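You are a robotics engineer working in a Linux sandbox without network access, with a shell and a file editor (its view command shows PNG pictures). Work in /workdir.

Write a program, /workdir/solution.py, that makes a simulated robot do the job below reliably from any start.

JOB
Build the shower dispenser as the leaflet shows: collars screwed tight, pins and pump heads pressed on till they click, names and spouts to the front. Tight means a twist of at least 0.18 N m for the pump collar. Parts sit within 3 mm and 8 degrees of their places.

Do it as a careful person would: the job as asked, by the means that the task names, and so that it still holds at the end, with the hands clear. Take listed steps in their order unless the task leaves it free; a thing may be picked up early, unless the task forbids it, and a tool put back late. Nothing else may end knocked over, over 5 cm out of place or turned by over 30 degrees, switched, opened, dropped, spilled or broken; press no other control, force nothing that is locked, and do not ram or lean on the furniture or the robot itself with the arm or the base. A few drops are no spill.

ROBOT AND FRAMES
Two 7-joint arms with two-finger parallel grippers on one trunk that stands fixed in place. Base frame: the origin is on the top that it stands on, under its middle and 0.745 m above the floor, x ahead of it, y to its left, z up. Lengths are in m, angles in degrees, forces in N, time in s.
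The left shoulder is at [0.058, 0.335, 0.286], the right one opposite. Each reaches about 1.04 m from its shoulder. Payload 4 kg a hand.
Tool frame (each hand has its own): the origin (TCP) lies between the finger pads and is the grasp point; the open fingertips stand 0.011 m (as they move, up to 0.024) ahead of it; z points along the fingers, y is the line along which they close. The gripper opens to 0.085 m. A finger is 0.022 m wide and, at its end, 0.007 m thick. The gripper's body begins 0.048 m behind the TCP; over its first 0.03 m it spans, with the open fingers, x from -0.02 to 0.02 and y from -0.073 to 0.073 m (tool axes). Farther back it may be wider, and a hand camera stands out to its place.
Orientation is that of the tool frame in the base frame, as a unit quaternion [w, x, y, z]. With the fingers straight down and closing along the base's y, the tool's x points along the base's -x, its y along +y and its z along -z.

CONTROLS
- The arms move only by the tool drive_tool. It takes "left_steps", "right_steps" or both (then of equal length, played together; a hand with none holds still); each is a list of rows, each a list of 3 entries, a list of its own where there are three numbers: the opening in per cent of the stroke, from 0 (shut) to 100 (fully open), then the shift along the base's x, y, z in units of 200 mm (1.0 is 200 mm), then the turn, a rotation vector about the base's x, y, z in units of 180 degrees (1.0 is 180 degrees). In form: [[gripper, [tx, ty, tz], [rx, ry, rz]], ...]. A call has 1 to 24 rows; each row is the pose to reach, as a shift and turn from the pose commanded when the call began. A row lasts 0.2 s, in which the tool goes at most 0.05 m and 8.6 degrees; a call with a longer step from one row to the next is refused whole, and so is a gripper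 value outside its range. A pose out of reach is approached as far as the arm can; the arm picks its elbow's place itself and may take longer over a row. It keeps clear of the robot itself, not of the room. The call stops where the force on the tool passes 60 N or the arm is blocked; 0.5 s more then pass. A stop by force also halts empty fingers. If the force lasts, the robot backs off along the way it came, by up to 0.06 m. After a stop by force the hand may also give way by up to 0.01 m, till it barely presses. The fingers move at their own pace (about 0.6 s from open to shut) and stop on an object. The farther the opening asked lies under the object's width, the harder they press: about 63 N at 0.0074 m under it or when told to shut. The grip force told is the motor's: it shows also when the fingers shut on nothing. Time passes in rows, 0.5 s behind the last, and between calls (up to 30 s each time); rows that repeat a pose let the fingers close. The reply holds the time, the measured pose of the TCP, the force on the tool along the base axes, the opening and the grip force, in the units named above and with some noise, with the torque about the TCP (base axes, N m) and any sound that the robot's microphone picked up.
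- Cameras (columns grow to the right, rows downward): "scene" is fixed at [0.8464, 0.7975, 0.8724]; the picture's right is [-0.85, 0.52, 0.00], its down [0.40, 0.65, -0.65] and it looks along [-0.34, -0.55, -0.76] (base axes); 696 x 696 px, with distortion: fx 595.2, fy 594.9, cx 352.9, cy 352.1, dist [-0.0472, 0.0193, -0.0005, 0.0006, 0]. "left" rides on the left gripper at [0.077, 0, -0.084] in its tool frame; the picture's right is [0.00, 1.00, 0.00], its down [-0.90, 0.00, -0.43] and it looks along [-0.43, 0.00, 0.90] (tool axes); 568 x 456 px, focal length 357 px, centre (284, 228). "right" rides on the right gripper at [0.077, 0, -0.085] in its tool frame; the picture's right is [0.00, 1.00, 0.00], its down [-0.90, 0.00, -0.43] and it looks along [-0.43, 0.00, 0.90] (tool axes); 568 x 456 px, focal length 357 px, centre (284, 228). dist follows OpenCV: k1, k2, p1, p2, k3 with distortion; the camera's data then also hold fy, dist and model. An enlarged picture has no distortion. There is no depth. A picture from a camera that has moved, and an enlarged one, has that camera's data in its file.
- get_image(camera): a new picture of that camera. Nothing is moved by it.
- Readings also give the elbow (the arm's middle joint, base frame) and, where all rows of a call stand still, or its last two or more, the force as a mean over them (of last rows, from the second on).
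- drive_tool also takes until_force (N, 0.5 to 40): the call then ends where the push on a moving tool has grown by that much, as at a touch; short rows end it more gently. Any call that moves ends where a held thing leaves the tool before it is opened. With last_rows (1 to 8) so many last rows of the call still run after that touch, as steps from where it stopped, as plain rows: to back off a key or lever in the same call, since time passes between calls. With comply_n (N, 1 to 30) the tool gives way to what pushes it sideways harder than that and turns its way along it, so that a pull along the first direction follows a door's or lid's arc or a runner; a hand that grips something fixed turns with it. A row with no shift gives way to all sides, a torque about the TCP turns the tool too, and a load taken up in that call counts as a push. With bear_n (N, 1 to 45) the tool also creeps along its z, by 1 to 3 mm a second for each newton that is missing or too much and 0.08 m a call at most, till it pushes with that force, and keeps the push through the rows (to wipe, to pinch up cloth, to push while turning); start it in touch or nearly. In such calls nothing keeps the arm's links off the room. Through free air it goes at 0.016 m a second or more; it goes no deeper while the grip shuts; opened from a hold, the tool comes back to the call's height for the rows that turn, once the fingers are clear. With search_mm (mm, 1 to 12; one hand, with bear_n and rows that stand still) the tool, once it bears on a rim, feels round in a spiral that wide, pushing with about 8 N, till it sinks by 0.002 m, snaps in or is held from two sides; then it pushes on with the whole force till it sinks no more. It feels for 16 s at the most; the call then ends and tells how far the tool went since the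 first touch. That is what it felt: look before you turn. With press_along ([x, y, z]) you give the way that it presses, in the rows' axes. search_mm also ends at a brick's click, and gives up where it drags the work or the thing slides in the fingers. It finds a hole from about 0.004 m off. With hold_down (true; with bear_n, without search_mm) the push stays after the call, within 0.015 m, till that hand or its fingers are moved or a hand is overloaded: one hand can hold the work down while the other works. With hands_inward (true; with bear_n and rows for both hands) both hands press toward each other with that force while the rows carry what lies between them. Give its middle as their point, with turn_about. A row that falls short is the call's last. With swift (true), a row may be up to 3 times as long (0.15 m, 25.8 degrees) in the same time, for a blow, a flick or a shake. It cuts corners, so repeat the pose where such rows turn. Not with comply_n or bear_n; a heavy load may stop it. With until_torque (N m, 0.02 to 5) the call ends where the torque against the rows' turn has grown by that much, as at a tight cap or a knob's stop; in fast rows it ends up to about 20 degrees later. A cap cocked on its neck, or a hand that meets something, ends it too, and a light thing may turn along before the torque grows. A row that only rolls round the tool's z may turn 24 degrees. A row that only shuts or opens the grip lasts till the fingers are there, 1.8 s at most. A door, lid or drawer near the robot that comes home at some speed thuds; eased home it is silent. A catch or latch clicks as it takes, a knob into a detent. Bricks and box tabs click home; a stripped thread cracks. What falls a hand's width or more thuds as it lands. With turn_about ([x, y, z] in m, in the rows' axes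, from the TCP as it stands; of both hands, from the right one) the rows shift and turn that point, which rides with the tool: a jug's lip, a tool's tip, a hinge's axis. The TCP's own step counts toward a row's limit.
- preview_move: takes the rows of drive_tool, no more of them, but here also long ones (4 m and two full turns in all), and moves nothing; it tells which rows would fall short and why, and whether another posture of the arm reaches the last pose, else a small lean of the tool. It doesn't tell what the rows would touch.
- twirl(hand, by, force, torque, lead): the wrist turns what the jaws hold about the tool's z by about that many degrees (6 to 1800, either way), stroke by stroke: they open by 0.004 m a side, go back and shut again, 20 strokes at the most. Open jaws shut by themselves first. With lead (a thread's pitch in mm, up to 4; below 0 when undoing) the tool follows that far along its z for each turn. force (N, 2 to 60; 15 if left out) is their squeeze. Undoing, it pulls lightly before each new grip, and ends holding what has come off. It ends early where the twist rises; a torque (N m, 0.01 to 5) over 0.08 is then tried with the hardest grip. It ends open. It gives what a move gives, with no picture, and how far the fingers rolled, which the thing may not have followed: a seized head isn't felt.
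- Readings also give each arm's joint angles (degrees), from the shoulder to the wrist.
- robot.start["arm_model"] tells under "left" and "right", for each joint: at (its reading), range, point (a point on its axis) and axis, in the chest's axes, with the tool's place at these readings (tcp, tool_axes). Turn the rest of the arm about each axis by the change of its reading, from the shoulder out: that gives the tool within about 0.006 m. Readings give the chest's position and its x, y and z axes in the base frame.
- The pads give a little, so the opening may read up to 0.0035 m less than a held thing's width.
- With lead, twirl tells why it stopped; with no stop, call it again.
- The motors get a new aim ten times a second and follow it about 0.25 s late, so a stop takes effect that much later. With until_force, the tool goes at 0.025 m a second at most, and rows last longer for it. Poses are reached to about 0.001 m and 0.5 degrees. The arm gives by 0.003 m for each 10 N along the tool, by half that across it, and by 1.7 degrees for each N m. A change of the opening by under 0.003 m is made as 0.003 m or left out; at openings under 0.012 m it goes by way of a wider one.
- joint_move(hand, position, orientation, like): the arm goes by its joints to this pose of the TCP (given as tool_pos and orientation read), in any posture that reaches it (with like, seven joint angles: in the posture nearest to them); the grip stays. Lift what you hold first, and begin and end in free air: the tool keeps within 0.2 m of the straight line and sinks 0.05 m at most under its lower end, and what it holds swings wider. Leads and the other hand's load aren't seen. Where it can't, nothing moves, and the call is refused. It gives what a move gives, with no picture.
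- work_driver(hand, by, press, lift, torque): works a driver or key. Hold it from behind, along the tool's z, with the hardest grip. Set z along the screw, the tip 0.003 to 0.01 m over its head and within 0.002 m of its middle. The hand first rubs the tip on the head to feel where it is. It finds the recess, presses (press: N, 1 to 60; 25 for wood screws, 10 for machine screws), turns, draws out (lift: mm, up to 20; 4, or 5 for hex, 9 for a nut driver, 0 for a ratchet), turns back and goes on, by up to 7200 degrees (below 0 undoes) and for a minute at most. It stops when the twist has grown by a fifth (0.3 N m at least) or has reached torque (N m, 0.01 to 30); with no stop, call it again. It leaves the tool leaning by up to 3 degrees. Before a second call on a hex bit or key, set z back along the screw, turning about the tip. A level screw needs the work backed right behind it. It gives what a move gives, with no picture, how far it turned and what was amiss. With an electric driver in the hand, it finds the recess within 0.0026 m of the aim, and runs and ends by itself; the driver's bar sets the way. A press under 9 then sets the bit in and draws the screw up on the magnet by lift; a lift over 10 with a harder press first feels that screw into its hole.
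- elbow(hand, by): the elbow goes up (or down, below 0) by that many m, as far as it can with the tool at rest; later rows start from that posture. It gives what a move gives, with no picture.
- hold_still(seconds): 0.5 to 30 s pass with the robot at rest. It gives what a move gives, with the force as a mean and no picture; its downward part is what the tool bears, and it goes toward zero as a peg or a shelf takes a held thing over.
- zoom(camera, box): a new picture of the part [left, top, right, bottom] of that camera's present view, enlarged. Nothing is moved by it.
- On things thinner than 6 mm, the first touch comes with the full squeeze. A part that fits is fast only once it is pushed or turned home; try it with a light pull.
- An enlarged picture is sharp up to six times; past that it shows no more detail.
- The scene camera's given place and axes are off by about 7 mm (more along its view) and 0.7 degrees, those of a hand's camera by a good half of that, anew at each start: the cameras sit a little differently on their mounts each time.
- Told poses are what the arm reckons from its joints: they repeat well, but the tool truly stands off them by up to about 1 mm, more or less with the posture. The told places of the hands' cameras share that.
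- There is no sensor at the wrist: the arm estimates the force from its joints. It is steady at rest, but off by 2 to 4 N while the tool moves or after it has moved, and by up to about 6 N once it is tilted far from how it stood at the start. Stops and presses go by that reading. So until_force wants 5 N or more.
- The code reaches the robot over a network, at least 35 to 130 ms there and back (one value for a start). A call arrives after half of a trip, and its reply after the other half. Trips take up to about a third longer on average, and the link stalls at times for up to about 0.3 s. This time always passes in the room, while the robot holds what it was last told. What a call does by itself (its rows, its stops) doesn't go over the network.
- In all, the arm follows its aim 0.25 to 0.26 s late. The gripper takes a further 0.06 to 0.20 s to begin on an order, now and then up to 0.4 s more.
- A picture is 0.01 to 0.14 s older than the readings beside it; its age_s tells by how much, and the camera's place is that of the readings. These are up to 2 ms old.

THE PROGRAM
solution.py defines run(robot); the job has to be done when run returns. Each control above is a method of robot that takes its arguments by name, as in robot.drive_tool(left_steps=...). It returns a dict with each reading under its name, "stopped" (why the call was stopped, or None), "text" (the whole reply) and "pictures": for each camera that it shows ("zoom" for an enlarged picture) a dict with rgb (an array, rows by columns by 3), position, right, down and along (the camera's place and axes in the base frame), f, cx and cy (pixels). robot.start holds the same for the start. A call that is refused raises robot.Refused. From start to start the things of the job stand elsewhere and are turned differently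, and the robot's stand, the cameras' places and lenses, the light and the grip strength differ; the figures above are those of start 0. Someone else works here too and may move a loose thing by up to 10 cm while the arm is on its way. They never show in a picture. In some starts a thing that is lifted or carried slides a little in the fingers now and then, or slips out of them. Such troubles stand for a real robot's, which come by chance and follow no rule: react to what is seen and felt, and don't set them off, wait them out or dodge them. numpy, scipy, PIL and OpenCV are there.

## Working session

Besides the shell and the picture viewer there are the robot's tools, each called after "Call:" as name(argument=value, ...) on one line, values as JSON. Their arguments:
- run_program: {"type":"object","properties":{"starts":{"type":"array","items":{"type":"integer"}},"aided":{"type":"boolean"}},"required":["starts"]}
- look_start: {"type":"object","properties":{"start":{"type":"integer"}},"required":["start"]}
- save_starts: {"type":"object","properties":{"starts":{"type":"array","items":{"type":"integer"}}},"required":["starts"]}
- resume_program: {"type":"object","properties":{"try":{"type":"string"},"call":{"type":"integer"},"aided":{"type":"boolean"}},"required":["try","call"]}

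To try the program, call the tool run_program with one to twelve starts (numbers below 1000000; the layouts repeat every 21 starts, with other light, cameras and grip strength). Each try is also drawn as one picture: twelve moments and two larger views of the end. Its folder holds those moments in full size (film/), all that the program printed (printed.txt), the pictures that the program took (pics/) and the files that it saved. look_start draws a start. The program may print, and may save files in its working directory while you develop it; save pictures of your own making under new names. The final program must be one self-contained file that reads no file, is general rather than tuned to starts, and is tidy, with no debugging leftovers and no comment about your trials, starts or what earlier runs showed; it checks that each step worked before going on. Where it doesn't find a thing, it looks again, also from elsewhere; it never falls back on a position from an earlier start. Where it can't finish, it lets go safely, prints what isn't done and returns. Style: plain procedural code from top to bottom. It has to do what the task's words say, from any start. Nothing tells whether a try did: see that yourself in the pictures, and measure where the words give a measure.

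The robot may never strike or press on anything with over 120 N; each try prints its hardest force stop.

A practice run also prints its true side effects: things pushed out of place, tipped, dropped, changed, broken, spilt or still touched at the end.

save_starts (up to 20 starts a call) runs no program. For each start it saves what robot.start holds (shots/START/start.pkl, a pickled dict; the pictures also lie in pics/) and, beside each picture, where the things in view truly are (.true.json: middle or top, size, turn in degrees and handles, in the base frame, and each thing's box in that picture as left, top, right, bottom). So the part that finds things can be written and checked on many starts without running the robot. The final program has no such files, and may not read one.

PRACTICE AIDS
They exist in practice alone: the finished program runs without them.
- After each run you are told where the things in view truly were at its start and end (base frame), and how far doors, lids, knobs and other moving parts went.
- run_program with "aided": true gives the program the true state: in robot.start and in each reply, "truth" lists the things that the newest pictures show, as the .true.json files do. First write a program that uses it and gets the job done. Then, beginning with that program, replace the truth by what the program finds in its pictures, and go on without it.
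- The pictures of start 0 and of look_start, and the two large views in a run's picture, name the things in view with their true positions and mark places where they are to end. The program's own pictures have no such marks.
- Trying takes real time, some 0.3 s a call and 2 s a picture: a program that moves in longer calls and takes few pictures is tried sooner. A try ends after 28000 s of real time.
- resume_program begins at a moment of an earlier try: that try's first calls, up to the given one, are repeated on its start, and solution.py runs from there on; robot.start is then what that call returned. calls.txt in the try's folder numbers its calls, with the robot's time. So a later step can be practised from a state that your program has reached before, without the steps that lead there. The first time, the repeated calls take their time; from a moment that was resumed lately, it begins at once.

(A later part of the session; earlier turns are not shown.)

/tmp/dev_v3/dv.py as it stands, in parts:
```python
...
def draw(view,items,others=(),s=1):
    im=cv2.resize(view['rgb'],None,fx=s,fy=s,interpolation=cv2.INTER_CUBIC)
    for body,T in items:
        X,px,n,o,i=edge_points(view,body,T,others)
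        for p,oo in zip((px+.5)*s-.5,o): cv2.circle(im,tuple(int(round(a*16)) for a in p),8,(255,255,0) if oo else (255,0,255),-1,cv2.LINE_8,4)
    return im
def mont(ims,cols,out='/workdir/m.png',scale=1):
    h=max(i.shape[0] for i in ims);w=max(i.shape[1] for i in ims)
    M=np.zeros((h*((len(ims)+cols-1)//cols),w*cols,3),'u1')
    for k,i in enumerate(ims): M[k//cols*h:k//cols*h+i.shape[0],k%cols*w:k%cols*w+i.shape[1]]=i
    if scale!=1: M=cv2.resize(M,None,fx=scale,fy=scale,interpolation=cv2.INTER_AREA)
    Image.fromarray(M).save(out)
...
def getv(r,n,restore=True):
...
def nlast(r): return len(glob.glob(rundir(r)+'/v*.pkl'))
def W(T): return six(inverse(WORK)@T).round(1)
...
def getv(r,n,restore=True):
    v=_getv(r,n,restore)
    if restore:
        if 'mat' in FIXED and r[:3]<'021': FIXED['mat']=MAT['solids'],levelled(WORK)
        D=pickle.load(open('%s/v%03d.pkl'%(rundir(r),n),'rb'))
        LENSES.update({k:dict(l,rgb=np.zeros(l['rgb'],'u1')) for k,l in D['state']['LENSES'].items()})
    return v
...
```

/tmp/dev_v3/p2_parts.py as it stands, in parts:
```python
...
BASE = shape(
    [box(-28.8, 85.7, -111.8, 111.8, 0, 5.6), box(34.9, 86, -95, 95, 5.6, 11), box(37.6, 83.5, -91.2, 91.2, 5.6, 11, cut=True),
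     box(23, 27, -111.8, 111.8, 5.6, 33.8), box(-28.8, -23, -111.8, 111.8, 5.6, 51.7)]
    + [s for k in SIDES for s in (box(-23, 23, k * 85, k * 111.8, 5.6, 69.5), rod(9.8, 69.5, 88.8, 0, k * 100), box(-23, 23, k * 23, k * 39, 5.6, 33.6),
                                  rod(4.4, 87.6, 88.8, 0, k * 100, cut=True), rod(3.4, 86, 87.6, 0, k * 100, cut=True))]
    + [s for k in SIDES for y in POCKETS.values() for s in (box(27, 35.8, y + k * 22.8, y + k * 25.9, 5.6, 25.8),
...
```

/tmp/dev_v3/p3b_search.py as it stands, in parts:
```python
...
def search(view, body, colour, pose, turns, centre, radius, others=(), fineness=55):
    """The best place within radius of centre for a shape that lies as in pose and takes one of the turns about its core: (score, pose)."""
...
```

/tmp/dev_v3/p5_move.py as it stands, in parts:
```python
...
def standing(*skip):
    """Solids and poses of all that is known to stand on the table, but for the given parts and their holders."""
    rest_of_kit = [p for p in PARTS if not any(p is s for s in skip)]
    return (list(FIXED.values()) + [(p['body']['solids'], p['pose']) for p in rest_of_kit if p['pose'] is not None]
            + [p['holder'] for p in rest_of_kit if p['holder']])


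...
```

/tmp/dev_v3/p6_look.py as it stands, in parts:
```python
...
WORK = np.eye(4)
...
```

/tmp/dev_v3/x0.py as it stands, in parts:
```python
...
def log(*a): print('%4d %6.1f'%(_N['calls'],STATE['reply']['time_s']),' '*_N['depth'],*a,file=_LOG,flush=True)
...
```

```bash
cd /workdir; grep -v "snap\|recognise" runs/034_start80/log.txt | cut -c1-170 | tail -22; rm -rf /tmp/dev_v4; mkdir /tmp/dev_v4; cp dev/p*.py /tmp/dev_v4; cat dev/p0_head.py dev/p6_look.py
```

```text
 784 1308.8   TRUTH unknown locking bar [120.  -2.   9.] 87.0 3 off 99
 785 1308.8   seek locking bar scene arr(36, 3) 0.72 True -> True cpu4.8
 785 1308.8  find locking bar -> True cpu4.9
 785 1308.8  plan locking bar ('left', '4.7', 46.0, 'W[ 122.1   -3.1   32.3 -179.9    0.1  -92.5]', 'W[   0.    -0.   111.3 -180.     0.   -90. ]', '0.0', False) cpu0.2
 789 1321.9  travel left W[ 122.    -3.3  102.3 -179.9    0.1  -92.5] -> True cpu0.0
 791 1322.9   inspected 0.8118446467553422 way0 W[119.7  -1.7  10.1  -0.2   0.1 176.4]
 795 1326.2   examined 0.7610357680074329 0.8964846606893777 way-1 W[ 120.4    1.9   10.2 -177.7    6.2   -3. ]
 795 1326.2  inspect locking bar left -> True cpu14.3
 797 1341.3  plan locking bar ('left', '4.6', 46.0, 'W[122.1   1.1  26.4 173.8   2.3 -93.2]', 'W[   0.    -0.   111.3 -180.     0.   -90. ]', '0.0', False) cpu0.1
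 800 1345.0   last look 0.6905925471802883 0.6470588235294118 (0.43223754993231744, 0.3423471680841443)
 804 1349.9  take locking bar leg -> True cpu0.1
 806 1353.1   travel left W[  -0.1    0.1  162.8 -180.     0.   -90. ] locking bar -> True cpu0.1
 809 1354.1   look_in_hand locking bar left -> True cpu1.4
 809 1354.1   base [-2.9  3.5 -1.   0.1 -0.1 -0.1]
 809 1354.1   choose_goal locking bar leg True -> True cpu0.0
 811 1359.6   short 0.7295912159083997
 814 1362.9  put locking bar leg -> True cpu1.8
 820 1366.2  base [ 3.2 -3.9  1.6 -0.2 -0.   0.1]
 820 1366.2  measured W[-0.  -0.7 89.1 -0.6  1.9  0.3] 0.9829296416540755
 820 1366.2  done locking bar W[-0.  -0.7 89.1 -0.6  1.9  0.3]
 820 1366.2  result True
 821 1371.6  travel left W[-307.4  439.5  419.3 -179.9   -0.2   69.9] -> True cpu0.0
"""Builds the shower dispenser as its leaflet shows. Lengths are in mm and angles in degrees."""
import itertools
import re
import time

import cv2
import numpy as np
from scipy.spatial.transform import Rotation

# ---------------------------------------------------------------- looking

LENSES = {}
CASTS = {}
MAT_COLOUR = np.array([-0.085, 0, -0.085])
PLAIN, CERTAIN, SURE, DOUBTFUL, LIKELY = 0.86, 0.8, 0.72, 0.62, 0.55


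def lens(name):
    """A camera's whole view as the camera stands now, without a new picture."""
    return dict(LENSES[name], told=tool(name) @ MOUNT) if name in HANDS else LENSES[name]


def white_balance(view):
    """Note a camera's colour cast by how it has shown the bare mat so far."""
    casts = CASTS.setdefault(view['name'], [])
    if len(view['mat']) > 250:
        colour = np.median(np.log(sample(view['rgb'], view['mat']) + 6.0), 0)
        casts.append(np.clip(colour - colour[1] - MAT_COLOUR, -0.12, 0.12))
    if casts:
        view['cast'] = np.median(casts, 0)


def snap(name, points=None):
    """A new picture without distortion: the part of the view round the points, or all of it."""
    if not STATE['steady']:
        command('hold_still', seconds=0.5)
    whole = lens(name)
    size = np.array(whole['rgb'].shape[1::-1], float)
    middle, half = size / 2, size / 2
    if points is not None:
        pixels = np.clip(project(whole, points), 0, size)
        half = size / 2 * np.clip((np.ptp(pixels, axis=0) / size).max() + 0.04, 1 / 6, 1)
        middle = np.clip((pixels.min(0) + pixels.max(0)) / 2, half, size - half)
    window = np.r_[middle - half, middle + half].round().astype(int).tolist()
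    view = as_view(command('zoom', camera=name, box=window)['pictures']['zoom'], name)
    if name in HANDS:
        view['tool'] = frame(tool(name)[:3, 3], view['told'][:3, :3] @ MOUNT[:3, :3].T)
        view.update(told=view['tool'] @ MOUNT, blockers=[(fingers(width(name)), view['tool'])])
    else:
        view['blockers'] = arm_solids('left') + arm_solids('right') + robot_feet()
    if 'mat' in FIXED:
        h, w = view['rgb'].shape[:2]
        pixels = lattice(range(6, w, 12), range(6, h, 12))
        ground = on_level(view, pixels, MAT_TOP + 1)
        bare = depth_in(MAT['solids'][0], apply(inverse(FIXED['mat'][1]), ground) - [0, 0, 3]) > 0
        view['mat'] = pixels[bare & ~covered(view, ground, standing())]
        white_balance(view)
    return view


def around(body, T, margin=6):
    """The corners of a box round a shape."""
    return apply(T, corners(body, margin))


def correct_eye(view, seen, true):
    """Set a camera's mount right by a thing that it saw at one pose and that truly has another."""
    EYES[view['name']] = inverse(view['told']) @ true @ inverse(seen) @ camera(view)


def calibrate(hand):
    """Find how a hand's camera sits, from where it sees the finger pads at three openings."""
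    pairs = []
    for opening in (30, 58, STROKE):
        set_opening(hand, opening)
        shown = pads(width(hand))
        view = snap(hand, around(shown, tool(hand), 5))
        pairs.append((dict(view, blockers=[]), pads(width(hand))))
    T = view['tool']
    shifts = lattice(np.arange(-12, 13), np.arange(-12, 13), np.arange(-12, 13, 2)) @ camera(view)[:3, :3].T
    scores = sum(scan(shot, shown, T, shifts, 0.8) for shot, shown in pairs[1:])
    trials = [fit(pairs, shift(*shifts[k]) @ T, (8, 8, 8, 0.5, 0.5, 0.5), (1.5, 1.2, 1, 0.6, 0.4), prior=T) for k in np.argsort(-scores)[:8]]
    seen, share, _ = fit(pairs, max(trials, key=lambda t: t[1])[0], (8, 8, 8, 1, 1, 1), (1, 0.7, 0.5, 0.4, 0.3, 0.3, 0.3), prior=T)
    correct_eye(view, seen, T)
    return share > 0.55


def viewpoints(hand, point, distance, part):
    """Tool poses from which the hand's camera looks at a point, the easiest to reach first; a part there should not be hidden."""
    world, found, leans = obstacles(hand), [], (20, 0, 35)
    for lean, yaw in itertools.product(leans, range(0, 360, 30)):
        T = shift(*point) @ turn('z', yaw) @ DOWN @ turn('y', lean) @ inverse(MOUNT @ shift(0, 0, distance))
        q, cost = postures(hand, T)
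        if len(q) and clearance(np.vstack([placed(hand_cloud(STROKE)[::3], [T]), arm_cloud(hand, q[0])]), world) > 15:
            eye = dict(name=hand, told=T @ MOUNT, blockers=[])
            if not covered(eye, np.array([point]) + [0, 0, 30], [FIXED['leaflet']])[0]:
                blocked = covered(eye, apply(part['pose'], part['body']['P']), standing(part)).mean() if part else 0
                found.append((cost[0] + np.abs(q[0] - joints(hand)).max() / 100 + leans.index(lean) * 0.7 + 6 * blocked, T))
    return [T for _, T in sorted(found, key=first)]


def look_from(point, distance, skip=0, part=None):
    """Bring a hand's camera over a point, passing over the easiest views if told to. Gives the hand, or None."""
    for hand in sorted(HANDS, key=lambda h: abs(np.linalg.norm(ARMS[h]['shoulder'][:2] - point[:2]) - 450) - 150 * (h == STATE['busy'])):
        poses = viewpoints(hand, point, distance, part)
        for T in (poses[skip:] + poses[:skip])[:3]:
            if use(hand) and travel(hand, T):
                open_to(hand, STROKE)
                return hand
    return None


def use(hand):
    """Make a hand the working one, and park the other."""
    STATE['busy'] = hand
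    return park(HANDS[hand == 'left'])


def levelled(T):
    return shift(T[0, 3], T[1, 3], MAT_TOP) @ turn('z', heading(T[:, 0]))


def set_base(T):
    WORK[:] = T
    FIXED['base'] = BASE['solids'] + STOPS, T


WORK = np.eye(4)


def find_workplace():
    """Find the mat, the dispenser's base and the leaflet, and set the scene camera right by the base."""
    view = snap('scene')
    score, mat = search(view, MAT, 'mat', shift(0, 0, MAT_TOP), about_z(range(0, 180, 3)), np.array([400.0, 0]), 550)
    if score < 0.5:
        return False
    mat = fit([(view, MAT)], mat, (30, 30, 0, 0, 0, 5), (15, 10, 6, 4, 3))[0]
    near = snap('scene', around(MAT, mat, 0) * [0.6, 0.6, 1] + apply(mat, MAT['core']) * [0.4, 0.4, 0])
    tries = []
    for way in (mat, mat @ shift(*MAT['core']) @ turn('z', 180) @ shift(*-MAT['core'])):
        T = search(near, BASE, 'paper', shift(0, 0, MAT_TOP), about_z(heading(way[:, 0]) + np.arange(-12, 13, 4)), apply(way, BASE['core']), 60)[1]
        if T is not None:
            T = fit([(near, BASE)], T, (9, 9, 0, 0, 0, 3), (4, 3, 2, 2, 1.5, 1))[0]
            tries.append((agreement(near, BASE, 'paper', T), way, T))
    score, mat, seen = max(tries, key=first, default=(0, None, None))
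    if score < LIKELY:
        return False
    close = snap('scene', around(BASE, seen))
    seen = fit([(close, BASE)], align(close, BASE, seen, 1.2, (-1, 0, 1)), (9, 9, 20, 1, 1, 2), (2, 2, 1.5, 1.2, 1, 0.7, 0.5, 0.5))[0]
    set_base(seen)
    FIXED['mat'] = MAT['solids'], mat
    if not find_leaflet(view):
        return False
    for attempt in range(3):
        hand = look_from(apply(WORK, BASE['core']), 300, 3 * attempt)
        if hand:
            above = snap(hand, around(BASE, WORK, 25))
            T = search(above, BASE, 'paper', shift(0, 0, MAT_TOP), about_z(heading(WORK[:, 0]) + np.arange(-4, 5, 2)), apply(WORK, BASE['core']), 45)[1]
            if T is not None:
                T = align(above, BASE, align(above, BASE, T, 2, (-2, -1, 0, 1, 2)), 0.8, (-0.5, 0, 0.5))
                T = fit([(above, BASE)], T, (9, 9, 2, 0.1, 0.1, 3), (2, 1.5, 1.2, 1, 0.7, 0.5, 0.4))[0]
                if agreement(above, BASE, 'paper', T) > LIKELY:
                    break
    else:
        return False
    set_base(levelled(T))
    correct_eye(close, seen, WORK)
    mat = shift(*(WORK @ inverse(seen) @ mat)[:2, 3], MAT_TOP) @ turn('z', heading(WORK[:, 0]))
    FIXED['mat'] = MAT['solids'], fit([(view, MAT)], mat, (20, 20, 0, 0, 0, 3), (12, 8, 5, 3, 2))[0]
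    return find_leaflet(view)


def find_leaflet(view):
    FIXED.pop('leaflet', None)
    score, T = search(view, LEAFLET, 'paper', LEANING, about_z(heading(WORK[:, 0]) + np.arange(-24, 25, 2)), apply(WORK, [-200, 0, 0]), 140)
    if score < 0.5:
        return False
    FIXED['leaflet'] = [box(-14, 3, -214, 214, -5, 302)], fit([(view, LEAFLET)], T, (20, 20, 0, 0, 0, 5), (10, 7, 5, 4, 3))[0]
    return True


def headings(part, way, step=7.5):
    """The turns about the vertical under which a part that lies in this way looks different."""
    if abs(way['pose'][2, 2]) < 0.99:
        return np.arange(0, 360, step)
    return np.arange(0, 360 / part['turns'], step) if part['turns'] else [0]


def colour_of(part, way):
    return 'wood' if way['by_holder'] else part['colour']


def rating(view, part, way, T, others):
    """How well a part that lies in a way at T agrees with a view, and what share of it the view shows."""
    score = agreement(view, way['body'], colour_of(part, way), T, others)
    ring = unit(lattice((-2, -1, 1, 2), (-2, -1, 1, 2), [0]))
    if way['by_holder']:
        score *= 1 - 0.5 * sample(likeness(view, 'wood'), project(view, apply(T, 4 * ring + [0, 0, 5]))).mean()
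    if part['kind'] == 'head' and T[2, 2] > 0.8:
        middle, rim = (np.median(sample(view['rgb'], project(view, apply(T, r * ring + [0, 0, 18])))) + 6 for r in (2, 8))
        score *= 0.7 + 0.3 * ramp(middle / rim, 0.55, 0.75)
    if part['colour'] == 'white' and way is part['anyhow']:
        inner = apply(T, 0.7 * part['body']['P'][::5] + 0.3 * part['core'])
        score *= ramp(sample(likeness(view, 'white'), project(view, inner)).mean(), 0.2, 0.6)
    return score, share_shown(view, way['body'], T, others)


def doubt(view, part, T):
    """What it takes off a part's agreement at T that the view shows other, known things there."""
    rest_of_kit = [p for p in PARTS if p is not part and p['pose'] is not None]
    core, others = apply(T, part['core']), standing(part)
    for twin in rest_of_kit:
        if (twin['kind'], twin['colour']) == (part['kind'], part['colour']) and np.linalg.norm(on_level(view, project(view, where(twin)), core[2]) - core) < 8:
            return 1.0
    if part['name'] not in view['like']:
        shapes = [(BASE, WORK), (MAT_RIM, FIXED['mat'][1])] + [(p['detail'], p['pose']) for p in rest_of_kit]
        view['like'][part['name']] = [np.vstack(column) for column in zip(*(edge_points(view, body, U, others)[1:3] for body, U in shapes))]
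    known, known_normal = view['like'][part['name']]
    pixels, normal = edge_points(view, part['body'], T, others)[1:3]
    scale, apart = view['f'] / np.linalg.norm(core - camera(view)[:3, 3]), pixels[:, None] - known
    same = (np.abs((apart * known_normal).sum(2)) < scale + 0.5) & (np.linalg.norm(apart, axis=2) < 2.2 * scale + 1) & (np.abs(normal @ known_normal.T) > 0.9)
    return 0.5 * max(np.average(same.any(1), weights=fair_shares(normal)) - 0.1, 0) if len(pixels) else 1.0


def leeway(part, way, T):
    """How far a fit may shift and turn a part that lies in a way."""
    lean = 4 if part['turns'] == 0 and abs(T[2, 2]) < 0.9 else 0.2
    return (5, 5, 6, 6, 6, 6) if way is part['anyhow'] else (5, 5, 0.4 if part['size'] > 100 else 0.1, lean, lean, 8)


def refine(view, part, way, T, others):
    """Fit a part that lies in the given way to a view, from near its pose. Gives how well it agrees, and the pose."""
    body, spread, reaches = way['body'], leeway(part, way, T), (1.2, 0.9, 0.6, 0.4)
    if way is part['anyhow']:
        rough = [(silhouette(view, part['colour']), body)]
        for reach in np.geomspace(part['size'] / 14, 1.2, 4):
            T = fit(rough, T, spread, (reach, reach), others)[0]
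    else:
        yaws = np.arange(-4, 5) * np.clip(200 / part['size'], 1, 2) if len(headings(part, way)) > 1 else (0,)
        T, reaches = align(view, body, T, max(part['size'] / 220, 0.5), yaws, others), (1.6,) + reaches
    T = fit([(view, body)], T, spread, reaches, others)[0]
    score, shown = rating(view, part, way, T, others)
    return score * ramp(shown, 0.15, 0.62), T


def recognise(part, view, spot, radius):
    """How a part lies that a view shows within radius of a spot: how well it agrees, the way of lying, and the pose."""
    others, best, pixel = standing(part), (0.0, None, None), project(view, spot)
    cloud, step = part_cloud(part), 2.5 if part['turns'] == 2 else 7.5
    firm = standing(*[p for p in PARTS if not p['done']])
    for way, level, fineness in itertools.product(part['rests'], (MAT_TOP, 0.0), (120, 190) if part['turns'] == 2 else (120,)):
        pose = raised(way['pose'], level)
        centre = on_level(view, pixel, apply(pose, part['core'])[2]) + (apply(pose, way['body']['core']) - apply(pose, part['core']))
        if level in (support(centre, -radius - 4), support(centre, radius + 4)):
            score, T = search(view, way['body'], colour_of(part, way), pose, about_z(headings(part, way, step)), centre, radius, others, fineness)
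            if score > 0.35:
                score, T = refine(view, part, way, T, others)
                points = placed(cloud, [T])
                score -= 0.04 * (way is not part['rests'][0]) + 0.2 * (level > support(apply(T, part['core']), 4)) + 0.07 * (clearance(points, others) < -4)
                if score > max(best[0], 0.4) and clearance(points, firm) > -4:
                    best = max(best, (score - doubt(view, part, T), way, T), key=first)
    return best


def leanings(part):
    """Turns that bring all the sides of a part to the top that look different."""
    turns = 4 if part['kind'] == 'plate' else part['turns']
    return [turn('y', tilt) @ turn('z', roll) for tilt in range(0, 181, 15)
            for roll in np.linspace(0, 360 / max(turns, 1), int(24 * np.sin(np.radians(tilt)) / turns) + 1 if turns else 1, endpoint=False)]


def tipped(part, T, axis, degrees):
    """The pose T turned about one of a part's axes through its core."""
    return T @ shift(*part['core']) @ turn(axis, degrees) @ shift(*-part['core'])


def unsteady(part, T, others):
    """How far a part at T floats over what is under it, and what its not resting there takes off its agreement."""
    points = apply(T, part_cloud(part, 3 + part['size'] / 60)[:, :3])
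    apart = distances(points, others + [TABLE])
    feet = points[apart < max(apart.min(), 0) + 4, :2] - apply(T, part['core'])[:2]
    overhang = -(feet @ unit(lattice(range(-2, 3), range(-2, 3))).T).max(0).min()
    return apart.min(), 0.2 * ramp(overhang, 3, 12)


def refine_anyhow(view, part, T, others):
    """Like refine, for a part that may lie at any slant; it has to rest on something and not be about to topple."""
    score, T = refine(view, part, part['anyhow'], T, others)
    floating = unsteady(part, T, others)[0]
    T = shift(*unit(T[:3, 3] - camera(view)[:3, 3]) * np.clip(floating, -10, 10)) @ T
    return score - 0.07 - 0.2 * ramp(abs(floating), 5, 20) - unsteady(part, T, others)[1] - (doubt(view, part, T) if score > 0.45 else 0), T


def weigh(views, part, way, T):
    """Fit a part that lies in a way to views from two sides. Gives how well it agrees with them, the way and the pose."""
    if way is None:
        return 0.0, None, None
    body, others, less = way['body'], standing(part), 0.03 * (way is not part['rests'][0])
    if way is part['anyhow']:
        shifts = np.vstack([np.outer(range(-30, 31), unit(apply(T, part['core']) - camera(view)[:3, 3])) for view in views])
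        T = shift(*shifts[sum(scan(view, body, T, shifts, 1, others) for view in views).argmax()]) @ T
    T = fit([(view, body) for view in views], T, leeway(part, way, T), (2.5, 2, 1.6, 1.2, 0.9, 0.6, 0.4), others)[0]
    if way is part['anyhow']:
        less = 0.06 + 0.2 * ramp(abs(unsteady(part, T, others)[0]), 5, 15)
    scores, shown = np.array([rating(view, part, way, T, others) for view in views]).T
    scores -= [doubt(view, part, T) for view in views]
    return scores @ shown / max(shown.sum(), 0.01) * ramp(shown.max(), 0.15, 0.55) - less, way, T


def recognise_anyhow(part, view, spot):
    """Like recognise, for a part that lies aslant on an edge or on other things."""
    others, leans = standing(part), np.array(leanings(part))
    starts = [search(view, part['body'], part['colour'], shift(*spot - part['core']), yaw @ leans, spot, 0.25 * part['size'], others, 45)[1]
              for yaw in about_z(range(0, 360, 15))]
    found = [(0.0, None)]
    for _ in range(3):
        found = sorted(found + [refine_anyhow(view, part, T, others) for T in starts if T is not None], key=first, reverse=True)
        if not 0.42 < found[0][0] < PLAIN:
            break
        leaders = [T for k, (_, T) in enumerate(found) if T is not None and all(gap(T, U)[1] > 5 for _, U in found[:k] if U is not None)][:3]
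        starts = [tipped(part, T, axis, 10 * side) for T in leaders for axis in 'xyz' for side in SIDES]
    return found[0][0], None if found[0][1] is None else part['anyhow'], found[0][1]


def read_label(part, view, T):
    """Of the four poses in which a name plate fills the same room as at T, the one that has its label where the view shows it."""
    eye, options = camera(view)[:3, 3], []
    before = WORK if part['pose'] is None else part['pose']
    for flip in (np.eye(4), turn('z', 180), turn('x', 180), turn('y', 180)):
        U = T @ shift(0, 0, 15) @ flip @ shift(0, 0, -15)
        facing = unit(apply(inverse(U), eye) - [0, 0, 15])[0]
        points = lattice([2.9 * np.sign(facing)], range(-15, 16, 2), LABEL_ROWS + [30 - z for z in LABEL_ROWS])
        pixels = project(view, apply(U, points))
        shown = in_picture(view, pixels) & ~covered(view, apply(U, points), standing(part) + [part['holder']] * bool(part['holder']))
        wrong = np.abs(1 - sample(likeness(view, part['colour']), pixels) - (facing > 0) * (points[:, 2] > 15))
        options.append((ramp(abs(facing), 0.15, 0.35) * np.mean(wrong * shown) + gap(U, before)[1] / 2000, U))
    return min(options, key=first)[1]


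def put_down(part, way, T, view=None):
    """Note that a part lies at T."""
    if way and way['holder'] and (not part['holder'] or way['holder'][0]['edges'] or gap(part['holder'][1], T)[0] < 15):
        part['holder'] = way['holder'], T
    if part['kind'] == 'bar' and T[2, 2] < 0:
        T = tipped(part, T, 'x', 180)
    if part['kind'] == 'trough' and view and T[2, 2] < -0.8:
        closed, hollow = (agreement(view, part['body'], 'white', U, standing(part)) for U in (T, tipped(part, T, 'x', 180)))
        if hollow > closed - 0.08:
            way, T = way if way is part['anyhow'] else part['rests'][0], tipped(part, T, 'x', 180)
    if part['turns'] == 0:
        level = unit(np.cross([0, 0, 1] if abs(T[2, 2]) < 0.98 else -WORK[:3, 0], T[:3, 2]))
        T = frame(T[:3, 3], np.column_stack([np.cross(level, T[:3, 2]), level, T[:3, 2]]))
    part.update(pose=read_label(part, view, T) if view and part['kind'] == 'plate' else T, rest=way)


def where(part):
    return apply(part['pose'], part['core'])


def candidates(part, way, view, spots):
    """The likeliest poses round the spots for a part that lies in a way, each with a rough score."""
    others, turns = standing(part), about_z(headings(part, way))
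    hits = [search(view, way['body'], colour_of(part, way), raised(way['pose'], c[2]), turns, c, TILE / 2, others) for c in spots]
    hits = [(score - doubt(view, part, T), T) for score, T in sorted(hits, key=first, reverse=True)[:9]
            if score > 0.42 and apply(inverse(WORK) @ T, part['core'])[0] < TABLE_FRONT]
    return [hit for hit in sorted(hits, key=first, reverse=True)[:5] if hit[0] > 0.38]


def landfall(part, view, point):
    """Where a part that is seen at a point comes to rest, going along the line of sight."""
    ray, world = unit(point - camera(view)[:3, 3]), standing(part) + [TABLE]
    need = min(part['body']['hi'] - part['body']['lo']) / 2 + 2
    steps = (point + t * ray for t in range(-30, 200, 3))
    return next((p for p in steps if clearance(np.array([[*p, need]]), world) < 0), point)


def sighting(part, close, score, way, T):
    """What a close view shows of a part; it counts for less at a spot where something else was taken for the part before."""
    errors = sum(np.linalg.norm(apply(T, part['core']) - spot) < 10 for spot in part['mistaken']) if way else 0
    return score - 0.12 * errors, way, T, close


def seek(part, view, spots, least=SURE, anyhow=False):
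    """Search a view for a part round the spots, and make sure of it in an enlarged picture. With anyhow, it may lie at any slant."""
    best, tried, hints = (least, None), [], []
    spots = spots[in_picture(view, project(view, spots), -view['f'] * 80 / camera(view)[2, 3])]
    for way in part['rests']:
        for score, T in candidates(part, way, view, spots) if best[0] < CERTAIN else ():
            core = apply(T, part['core'])
            hints += [(score - np.linalg.norm(core - part['lost_near']) / 2000, core)] if anyhow and not way['by_holder'] else []
            new = best[0] < CERTAIN and all(np.linalg.norm(core - c) > 0.2 * part['size'] for c in tried)
            if new and refine(view, part, way, T, standing(part))[0] > 0.4:
                tried.append(core)
                close = snap(view['name'], around(way['body'], T, 20))
                best = max(best, sighting(part, close, *recognise(part, close, core, min(0.4 * part['size'], 30))), key=first)
    tried = []
    for _, core in sorted(hints, key=first, reverse=True) if anyhow else ():
        core = landfall(part, view, core)
        if best[0] < CERTAIN and len(tried) < 3 and all(np.linalg.norm(core - c) > 0.25 * part['size'] for c in tried):
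            tried.append(core)
            close = snap(view['name'], core + (0.4 * part['size'] + 12) * lattice(SIDES, SIDES, SIDES))
            best = max(best, sighting(part, close, *recognise_anyhow(part, close, core)), key=first)
    if best[1] is not None:
        put_down(part, *best[1:])
    return best[1] is not None


TILE = 110.0


def tiles(centre, count):
    """Spots on the mat or the table, count of them to each side of a centre."""
    steps = range(-count, count + 1)
    return np.array([[*spot[:2], support(spot)] for spot in centre + TILE * lattice(steps, steps, [0])])


def over_dispenser():
    return apply(WORK, lattice((-20, 90), (-110, 0, 110), [95]))


def regions(anyhow):
    """Spots that cover the mat, and spots that cover the table round it; with anyhow also the top of the dispenser."""
    spots = tiles(WORK[:3, 3], 7)
    spots = spots[apply(inverse(WORK), spots)[:, 0] < TABLE_FRONT + 60]
    outside = -depth_in(MAT['solids'][0], apply(inverse(FIXED['mat'][1]), spots))
    return [spots[outside < 70]] + [over_dispenser()] * anyhow + [spots[(outside >= 70) & (outside < 290)]]


def overview():
    """The scene camera's view of the workplace, with the arms out of the way."""
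    for hand in HANDS:
        park(hand)
    return snap('scene', apply(WORK, lattice((-250, 220), (-560, 420), [0])))


def survey(parts):
    """Look for the parts with the scene camera, the big ones first."""
    view = overview()
    for spots in regions(False):
        for part in sorted(parts, key=lambda p: -np.prod(p['body']['hi'] - p['body']['lo']) * (1 + 9 * (p['kind'] == 'bottle'))):
            if part['pose'] is None:
                seek(part, view, spots)
```

```bash
cd /workdir; cat runs/034_start80/log.txt | cut -c1-200; cat > /tmp/t9.py <<'EOF'
exec(open('/workdir/dev/dv.py').read())
r='034_start80';ims=[]
for n in range(nlast(r)-6,nlast(r)):
    v=getv(r,n);ims.append(draw(v,[(BASE,WORK)],standing()));print(n,W(v['tool']) if 'tool' in v else '')
mont(ims,3)
EOF
python /tmp/t9.py
```

```text
 761 1271.4  ===== locking bar
 761 1271.4  plan locking bar ('left', '14.4', 42.0, 'W[ 118.8   -1.3   28.3 -168.4   -0.4  -90. ]', 'W[  2.7   0.  111.1 172.    0.  -90. ]', '2.8', False) cpu1.5
 763 1274.7  travel left W[ 104.7   -0.9   96.9 -168.4   -0.4  -90. ] -> True cpu0.0
 765 1275.7   snap left #1 f364
 765 1275.7   inspected 0.8030173494613634 way-1 W[123.6  -0.5   7.8  -1.1 -18.    0.1]
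 768 1278.1   snap left #2 f368
 769 1279.3   recognise locking bar left [606.74 207.76  21.4 ] 12 -> (0.70,way0,W[120.1  -2.6   9.9   0.1  -0.1  -1.2]) cpu0.8
 769 1279.3   recognise locking bar left [606.74 207.76  21.4 ] 12 -> (0.72,way0,W[122.9  -3.1   9.9   0.1  -0.1   1. ]) cpu0.8
 769 1279.3   recognise_anyhow locking bar left [606.74 207.76  21.4 ] -> (0.84,way-1,W[ 121.7   -1.5   13.6 -178.8   17.8 -179.9]) cpu6.7
 769 1279.3   recognise locking bar left [606.97 206.1   21.99] 12 -> (0.70,way0,W[121.6  -1.9  10.    0.1  -0.1  -0.2]) cpu0.9
 769 1279.3   examined 0.8470710511974626 0.8829652889825899 way-1 W[ 121.9   -3.1   12.9  179.9   19.4 -180. ]
 769 1279.3  inspect locking bar left -> True cpu10.3
 771 1290.3  snap left #3 f357
 771 1290.3  plan locking bar ('left', '14.4', 42.0, 'W[ 119.    -1.3   28.7 -168.3   -0.4  -90. ]', 'W[  2.7   0.  111.1 172.    0.  -90. ]', '2.8', False) cpu1.5
 774 1295.1   snap left #4 f357
 774 1295.1   last look 0.9364407523704701 0.6443418013856813 (0.12824606638517955, 0.5795865915897005)
 778 1300.3  take locking bar leg -> True cpu0.1
 779 1301.8    ## drive_tool {'stopped': 'stopped in row 3 (left hand): the held thing left the tool; the commanded pose is now the measured one', 'heard': 'thud'} [0.5, 0.1, -2.2] 0.0279 0.1
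 779 1301.8    MOVED drive_tool locking bar [123.  -1.  34.] -> [120.  -2.   9.] tilt 20 3 yaw 90.0 87.0 in tool [  0.  24. 102.] dist 124
 779 1301.8   travel left W[  2.6  -1.1 162.7 172.    0.  -90. ] locking bar -> False cpu0.2
 779 1301.8  put locking bar leg -> False cpu0.2
 782 1307.8   travel left W[-308.1  440.   418.1  180.    -0.1   69.9] -> True cpu0.0
 784 1308.8   snap scene #5 f980
 784 1308.8   TRUTH unknown locking bar [120.  -2.   9.] 87.0 3 off 99
 785 1308.8    snap scene #6 f3324
 785 1308.8    recognise locking bar scene [606.47 204.9   25.  ] 30 -> (0.97,way0,W[122.2  -3.   10.   -0.1   0.1 177.5]) cpu2.0
 785 1308.8   seek locking bar scene arr(36, 3) 0.72 True -> True cpu4.8
 785 1308.8  find locking bar -> True cpu4.9
 785 1308.8  plan locking bar ('left', '4.7', 46.0, 'W[ 122.1   -3.1   32.3 -179.9    0.1  -92.5]', 'W[   0.    -0.   111.3 -180.     0.   -90. ]', '0.0', False) cpu0.2
 789 1321.9  travel left W[ 122.    -3.3  102.3 -179.9    0.1  -92.5] -> True cpu0.0
 791 1322.9   snap left #7 f371
 791 1322.9   inspected 0.8118446467553422 way0 W[119.7  -1.7  10.1  -0.2   0.1 176.4]
 794 1325.1   snap left #8 f388
 795 1326.2   recognise locking bar left [606.29 206.12  25.01] 12 -> (0.85,way0,W[119.6  -2.9  10.   -0.1   0.1 176.4]) cpu0.8
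 795 1326.2   recognise locking bar left [606.29 206.12  25.01] 12 -> (0.83,way0,W[121.2  -3.   10.   -0.1   0.1 178.4]) cpu0.8
 795 1326.2   recognise_anyhow locking bar left [606.29 206.12  25.01] -> (0.61,way-1,W[ 122.3   41.2   10.6 -178.     0.4   -3.4]) cpu5.8
 795 1326.2   recognise_anyhow locking bar left [606.29 206.12  25.01] -> (0.89,way-1,W[ 120.9   10.9    9.7 -179.8   13.9   -2.4]) cpu5.0
 795 1326.2   recognise locking bar left [604.15 211.16  19.18] 12 -> (0.83,way0,W[121.   -3.   10.   -0.1   0.1 178.4]) cpu0.8
 795 1326.2   examined 0.7610357680074329 0.8964846606893777 way-1 W[ 120.4    1.9   10.2 -177.7    6.2   -3. ]
 795 1326.2  inspect locking bar left -> True cpu14.3
 797 1341.3  snap left #9 f357
 797 1341.3  plan locking bar ('left', '4.6', 46.0, 'W[122.1   1.1  26.4 173.8   2.3 -93.2]', 'W[   0.    -0.   111.3 -180.     0.   -90. ]', '0.0', False) cpu0.1
 800 1345.0   snap left #10 f357
 800 1345.0   last look 0.6905925471802883 0.6470588235294118 (0.43223754993231744, 0.3423471680841443)
 804 1349.9  take locking bar leg -> True cpu0.1
 806 1353.1   travel left W[  -0.1    0.1  162.8 -180.     0.   -90. ] locking bar -> True cpu0.1
 808 1354.1   snap left #11 f390
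 809 1354.1   snap left #12 f357
 809 1354.1   look_in_hand locking bar left -> True cpu1.4
 809 1354.1   base [-2.9  3.5 -1.   0.1 -0.1 -0.1]
 809 1354.1   choose_goal locking bar leg True -> True cpu0.0
 811 1359.6   short 0.7295912159083997
 814 1362.9  put locking bar leg -> True cpu1.8
 816 1364.0  snap left #13 f410
 817 1364.0  snap left #14 f384
 820 1366.2  snap left #15 f398
 820 1366.2  base [ 3.2 -3.9  1.6 -0.2 -0.   0.1]
 820 1366.2  measured W[-0.  -0.7 89.1 -0.6  1.9  0.3] 0.9829296416540755
 820 1366.2  done locking bar W[-0.  -0.7 89.1 -0.6  1.9  0.3]
 820 1366.2  result True
 821 1371.6  travel left W[-307.4  439.5  419.3 -179.9   -0.2   69.9] -> True cpu0.0
 823 1372.6  snap scene #16 f2622
10 [125.   -0.1  56.3 173.9   2.5 -93.3]
11 [ -0.3   0.1 163.1 179.9  -0.1 -90. ]
12 [ -0.3   0.1 163.1 179.9  -0.1 -90. ]
13 [  3.    2.4 181.9 180.   -1.8 -89.4]
14 [  3.    2.4 181.9 180.   -1.8 -89.4]
15 [  43.1    2.1  194.  -180.    -1.8  -89.4]
```

View /workdir/m.png

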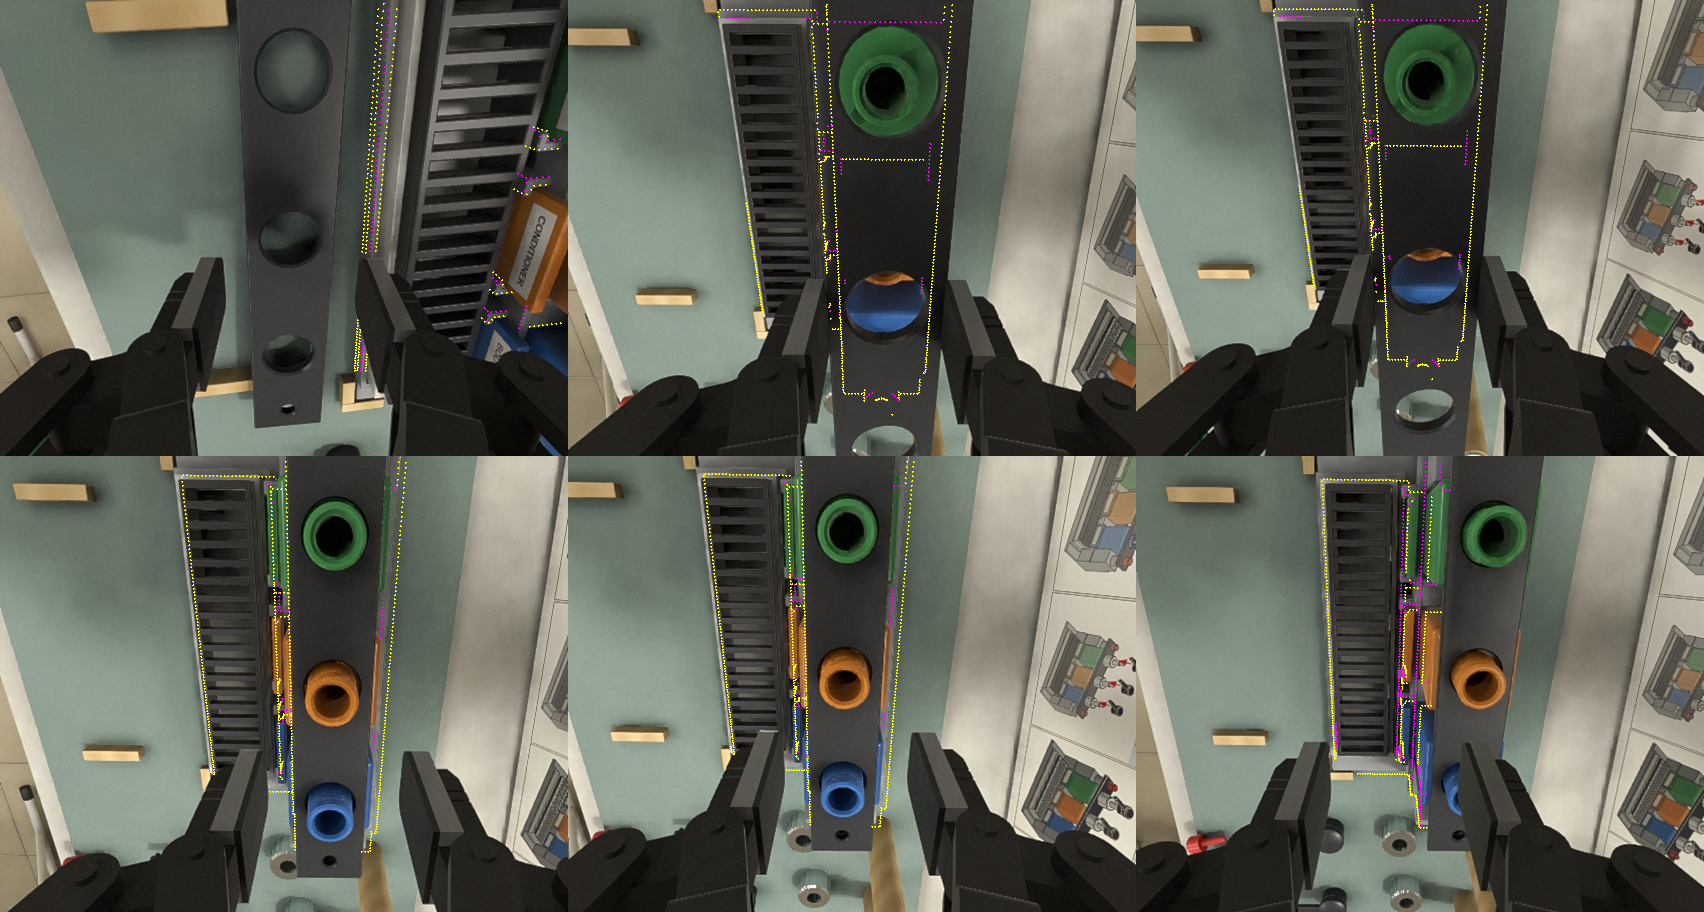

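```bash
cd /workdir; cat > /tmp/b.py <<'EOF'
import glob,re,numpy as np,collections
S=collections.defaultdict(list)
for f in sorted(glob.glob('/workdir/runs/03[02]_start*/log.txt')+glob.glob('/workdir/runs/02[347]_start*/log.txt')):
    L=open(f).read().split('\n');name=''
    for i,l in enumerate(L):
        m=re.search('===== (.*)',l)
        if m:name=m[1]
        m=re.search(r' base \[(.*)\]',l)
        if m:
            v=np.array(m[1].split(),float);inh='look_in_hand' in L[i-1]
            k=[x for x in 'trough grid plate bar pin pump collar head bottle'.split() if x in name][0]
            S[k,inh].append((np.hypot(*v[:2]),f.split('/')[3],l[:70]))
for k,v in sorted(S.items()):
    d=np.array([x[0] for x in v]);print(k,len(d),np.percentile(d,[50,90,100]).round(1),(d>2).sum())
    for x in v:
        if x[0]>2.2: print('     ',x[1],x[2])
EOF
python /tmp/b.py
```

```text
('bar', False) 56 [0.8 3.8 4.1] 22
      023_start22  492  769.3  base [-0.  -2.8  1.  -0.2 -0.1 -0.1]
      023_start27  367  483.2  base [ 2.3 -3.4  0.4  0.  -0.   0. ]
      023_start41  373  484.7  base [ 0.6 -3.4  0.3  0.1  0.  -0.1]
      024_start42  347  448.5   base [ 0.3  2.9 -0.3  0.2 -0.1  0. ]
      024_start43  346  473.1  base [-0.3  3.3  0.7 -0.   0.2 -0.1]
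      024_start54  332  390.1  base [-0.4  3.5  0.5 -0.2  0.2 -0. ]
      024_start55  367  480.3  base [ 0.4  3.8  0.5  0.1 -0.2  0.1]
      024_start57  337  421.2  base [-0.6 -3.6  0.7  0.2  0.   0.1]
      027_start100  337  450.5  base [-0.6  3.8  1.4  0.2  0.2  0. ]
      027_start61  459  636.0  base [ 0.1  4.1 -0.9 -0.  -0.   0. ]
      027_start62  363  492.6  base [ 0.5 -3.3 -0.5 -0.2  0.3 -0.1]
      027_start63  379  571.4  base [-0.5 -3.7  0.1 -0.2  0.2 -0.1]
      027_start64  413  629.9  base [ 0.1  3.2  0.9 -0.1  0.   0.2]
      027_start65  371  508.9  base [-2.8  0.4 -2.5  0.1  0.1 -0.2]
      030_start61  419  564.7  base [ 0.3  3.9 -0.3  0.2  0.   0.1]
      030_start68  366  457.5  base [-0.7  3.9 -2.1 -0.  -0.  -0. ]
      030_start71  480  665.7  base [ 0.4  3.4 -0.6 -0.   0.  -0.1]
      032_start76  464  714.1  base [ 1.5 -3.8  0.9  0.  -0.1  0.1]
      032_start77  437  620.8  base [-0.2 -3.2  0.6  0.1 -0.3  0. ]
      032_start81  417  616.4  base [ 0.9  3.   0.  -0.1  0.1  0.3]
      032_start84  566  860.1  base [ 2.1 -2.6 -0.8 -0.1  0.  -0. ]
      032_start87  349  472.9  base [ 0.2  3.6  0.6  0.1 -0.1  0.2]
('bar', True) 53 [0.5 3.9 4.6] 23
      023_start22  481  757.8   base [ 0.3  2.8 -1.7  0.2 -0.1  0.2]
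      023_start27  356  472.1   base [-2.2  3.1 -0.2  0.1  0.   0.2]
      023_start41  362  473.8   base [-0.7  3.8 -0.5 -0.  -0.   0. ]
      024_start42  328  432.5   base [ 0.5 -3.6 -0.9 -0.2  0.1 -0. ]
      024_start43  335  461.7   base [ 0.4 -3.2 -1.1 -0.1 -0.   0. ]
      024_start45  419  608.3   base [ 0.1  4.  -0.2  0.1  0.1  0.1]
      024_start54  321  380.0   base [ 0.2 -3.9 -1.4  0.1  0.1  0.3]
      024_start55  356  469.5   base [-0.1 -3.7 -0.7 -0.   0.  -0.1]
      024_start57  326  410.6   base [ 0.7  4.4 -0.8 -0.1  0.1 -0.2]
      027_start100  326  439.5   base [ 0.7 -3.6 -1.7 -0.3  0.   0.1]
      027_start61  448  624.7   base [ 0.1 -4.2  0.1 -0.2 -0.   0. ]
      027_start62  352  481.4   base [-0.2  3.3  0.2  0.  -0.2  0.2]
      027_start63  368  559.9   base [ 0.4  3.2 -0.6  0.3 -0.2  0.3]
      027_start64  402  618.5   base [-0.3 -3.2 -1.1  0.2 -0.  -0.3]
      027_start65  360  497.8   base [ 2.8 -0.   2.5 -0.  -0.1  0.1]
      030_start61  408  552.9   base [-0.3 -3.8 -0.2 -0.2  0.  -0.2]
      030_start68  355  447.4   base [ 0.9 -4.5  0.6  0.1 -0.1  0. ]
      030_start71  469  655.1   base [-0.3 -3.7 -0.2 -0.   0.1  0.2]
      032_start76  453  702.3   base [-1.3  4.  -0.2 -0.  -0.1 -0.4]
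      032_start77  426  610.6   base [ 0.8  3.4 -0.5 -0.   0.1  0.1]
      032_start81  406  605.5   base [-0.9 -2.9 -0.4  0.1  0.  -0.3]
      032_start84  555  849.3   base [-2.3  2.6  0.   0.3 -0.   0.3]
      032_start87  338  462.6   base [-0.2 -3.   0.2 -0.3  0.  -0.3]
('bottle', False) 162 [0.3 0.6 2.4] 1
      027_start63  310  484.2  base [ 0.3  2.4 -1.8 -0.   0.2 -0.1]
('bottle', True) 165 [0.5 1.5 3.9] 8
      023_start23  491  745.8   base [ 0.6  2.2 -0.4  0.1 -0.1  0.2]
      023_start39  397  596.8   base [-0.3  2.2  0.1  0.3  0.1 -0. ]
      027_start63  299  469.7   base [-2.4 -3.1  1.4  0.4 -0.1 -0.1]
      027_start66  373  562.4   base [-2.1 -0.8 -0.9 -0.2  0.3  0.1]
      032_start86  383  540.1   base [ 2.4 -0.9 -0.2  0.1 -0.1 -0.2]
      032_start87  308  429.2   base [ 2.3  1.3  1.3  0.1 -0.2  0.2]
('collar', False) 313 [0.3 1.  4.2] 6
      023_start29  804 1090.6    base [-2.6 -1.  -0.3  0.1  0.1 -0. ]
      027_start63  588  897.5  base [ 3.7  1.9 -0.7 -0.2 -0.7 -0. ]
      030_start72  754 1290.0  base [ 1.3  2.1  0.1  0.  -0.1 -0. ]
      032_start84  807 1198.9  base [ 2.1  1.7 -0.   0.2 -0.4 -0. ]
('collar', True) 236 [0.3 1.1 2.6] 6
      023_start29  846 1213.3   base [ 2.1 -1.6  0.6 -0.2 -0.2  0.1]
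      024_start55  718  977.3   base [-0.3 -2.2 -1.4  0.1  0.2  0. ]
      024_start55  797 1108.2   base [-2.3  0.5  1.1  0.  -0.1 -0. ]
      024_start55 1066 1565.6   base [ 2.4  0.1  1.  -0.   0.   0. ]
      027_start61  675  919.7   base [-0.1  2.3  0.3  0.  -0.2  0.1]
      027_start61  794 1226.3   base [ 0.4 -2.4  0.5 -0.2 -0.   0.2]
('grid', False) 54 [0.3 0.6 0.8] 0
('grid', True) 54 [0.3 0.7 1.3] 0
('head', False) 165 [0.2 0.5 0.9] 0
('head', True) 161 [0.3 0.7 1.9] 0
('pin', False) 204 [0.4 0.9 2.7] 2
      027_start61  540  745.7  base [-0.  -2.7 -0.7 -0.   0.1  0. ]
('pin', True) 111 [0.7 1.7 2.9] 8
      023_start22  577  891.9   base [ 0.6  2.2  0.6  0.  -0.1  0.1]
      023_start39  492  704.4   base [-2.6  0.2 -0.3  0.1  0.1 -0.1]
      024_start45  448  640.4   base [ 0.1 -2.9  0.8  0.  -0.1  0. ]
      024_start58  545  781.4   base [-1.2 -2.2 -0.3 -0.2  0.   0. ]
      027_start66  540  756.7   base [-0.8 -2.6 -1.   0.  -0.3  0.1]
      030_start100  499  718.5   base [-0.1  2.3 -0.6 -0.1  0.   0.1]
      030_start69  492  710.8   base [-0.4  2.6  0.7  0.2  0.1  0.3]
('plate', False) 168 [0.2 0.6 1. ] 0
('plate', True) 164 [0.3 1.1 2.1] 2
('pump', False) 159 [0.3 0.7 2.6] 1
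      024_start55  697  948.2  base [-2.1  1.5 -0.3 -0.1 -0.   0.7]
('pump', True) 159 [0.6 1.6 3. ] 6
      024_start58  607  859.2   base [ 0.7  2.6  0.   0.1  0.  -0. ]
      027_start100  552  721.5   base [-2.2 -0.5 -0.6 -0.3  0.   0. ]
      030_start61  566  766.3   base [ 0.9  2.1 -0.7 -0.  -0.  -0.1]
      030_start70  701  990.4   base [ 0.1  3.  -0.7  0.3  0.  -0. ]
      032_start84  681  976.8   base [-3.   0.5 -1.4  0.1  0.1  0.1]
      032_start86  611  829.0   base [-2.6  0.  -0.   0.1 -0.3 -0. ]
('trough', False) 56 [0.4 0.7 1. ] 0
('trough', True) 54 [1.  1.9 2.4] 3
      023_start22  219  403.9   base [-2.3 -0.8  0.2  0.  -0.1 -0.2]
```

```bash
cd /workdir; cat > /tmp/b.py <<'EOF'
import glob,re,numpy as np,collections
S=collections.defaultdict(list)
for f in sorted(glob.glob('/workdir/runs/03[02]_start*/log.txt')+glob.glob('/workdir/runs/02[347]_start*/log.txt')):
    L=open(f).read().split('\n');name='';last=None;hand=prev='';ev=[]
    for i,l in enumerate(L):
        m=re.search('===== (.*)',l)
        if m:name=m[1];last=None
        m=re.search(r'snap (left|right)',l)
        if m: hand=m[1]
        if 'feel_round' in l: ev.append('feel')
        m=re.search(r'short (\S+)',l)
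        if m: ev.append('%.1f'%float(m[1]))
        m=re.search(r' base \[(.*)\]',l)
        if m:
            v=np.array(m[1].split(),float);inh='look_in_hand' in L[i-1]
            k=[x for x in 'trough grid plate bar pin pump collar head bottle'.split() if x in name][0]
            if inh: last=v,hand!=prev;ev=[]
            elif last is not None:
                S[k].append((np.hypot(*(v+last[0])[:2]),np.hypot(*v[:2]),last[1],f.split('/')[3],ev));last=None;ev=[]
            prev=hand
for k,v in sorted(S.items()):
    for ch in (False,True):
        d=np.array([x[:2] for x in v if x[2]==ch])
        if len(d): print(k,'hand changed' if ch else 'same hand',len(d),'no update',np.percentile(d[:,0],[50,90,100]).round(1),'update',np.percentile(d[:,1],[50,90,100]).round(1))
for x in S['bar']:
    if x[1]>2: print(x[3:],round(x[1],1))
print([(k,sum('feel' in x[4] for x in v),len(v)) for k,v in S.items()])
EOF
python /tmp/b.py
```

```text
Traceback (most recent call last):
  File "/tmp/b.py", line 12, in <module>
    if m: ev.append('%.1f'%float(m[1]))
                           ~~~~~^^^^^^
ValueError: could not convert string to float: 'by'
```

```bash
cd /workdir; sed -i "s/r'short (\\\\S+)'/r'  short ([-0-9.]+)'/" /tmp/b.py; python /tmp/b.py
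```

```text
bar same hand 53 no update [0.3 0.8 3. ] update [0.8 3.8 4.1]
bottle same hand 135 no update [0.3 0.9 2.2] update [0.3 0.6 0.9]
bottle hand changed 27 no update [1.2 1.9 2.4] update [0.4 0.9 2.4]
collar same hand 154 no update [0.4 1.1 2.2] update [0.2 0.5 1.3]
collar hand changed 2 no update [2.6 2.7 2.8] update [1.5 2.5 2.8]
grid same hand 53 no update [0.3 0.7 1.5] update [0.3 0.5 0.8]
grid hand changed 1 no update [1.2 1.2 1.2] update [0.6 0.6 0.6]
head same hand 156 no update [0.3 0.7 1.8] update [0.3 0.5 0.8]
pin same hand 101 no update [0.7 1.7 2.6] update [0.4 0.9 2. ]
pin hand changed 7 no update [2.  2.4 2.7] update [0.9 2.3 2.7]
plate same hand 126 no update [0.2 0.5 1.4] update [0.2 0.5 0.9]
plate hand changed 37 no update [0.9 1.5 2.1] update [0.4 0.6 1. ]
pump same hand 152 no update [0.5 1.3 2.9] update [0.3 0.7 1.4]
pump hand changed 7 no update [1.7 2.3 2.6] update [0.7 1.6 2.6]
trough hand changed 54 no update [1.  2.  2.7] update [0.4 0.7 1. ]
('023_start22', ['-0.2']) 2.8
('023_start27', ['2.8']) 4.1
('023_start41', ['0.5']) 3.5
('024_start43', ['0.3']) 3.3
('024_start54', ['-0.3']) 3.5
('024_start55', ['0.0']) 3.8
('024_start57', ['-0.2']) 3.6
('027_start100', ['4.0']) 3.8
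('027_start61', ['-0.0']) 4.1
('027_start62', ['1.1']) 3.3
('027_start63', ['-0.5']) 3.7
('027_start64', ['-0.2']) 3.2
('027_start65', ['2.4']) 2.8
('030_start61', ['-0.1']) 3.9
('030_start68', ['-0.1']) 4.0
('030_start71', ['0.0']) 3.4
('032_start76', ['3.2']) 4.1
('032_start77', ['1.3']) 3.2
('032_start81', ['-0.3']) 3.1
('032_start84', ['0.1']) 3.3
('032_start87', ['0.5']) 3.6
[('trough', 13, 54), ('grid', 2, 54), ('plate', 21, 163), ('bottle', 4, 162), ('bar', 0, 53), ('pin', 7, 108), ('pump', 0, 159), ('collar', 44, 156), ('head', 10, 156)]
```

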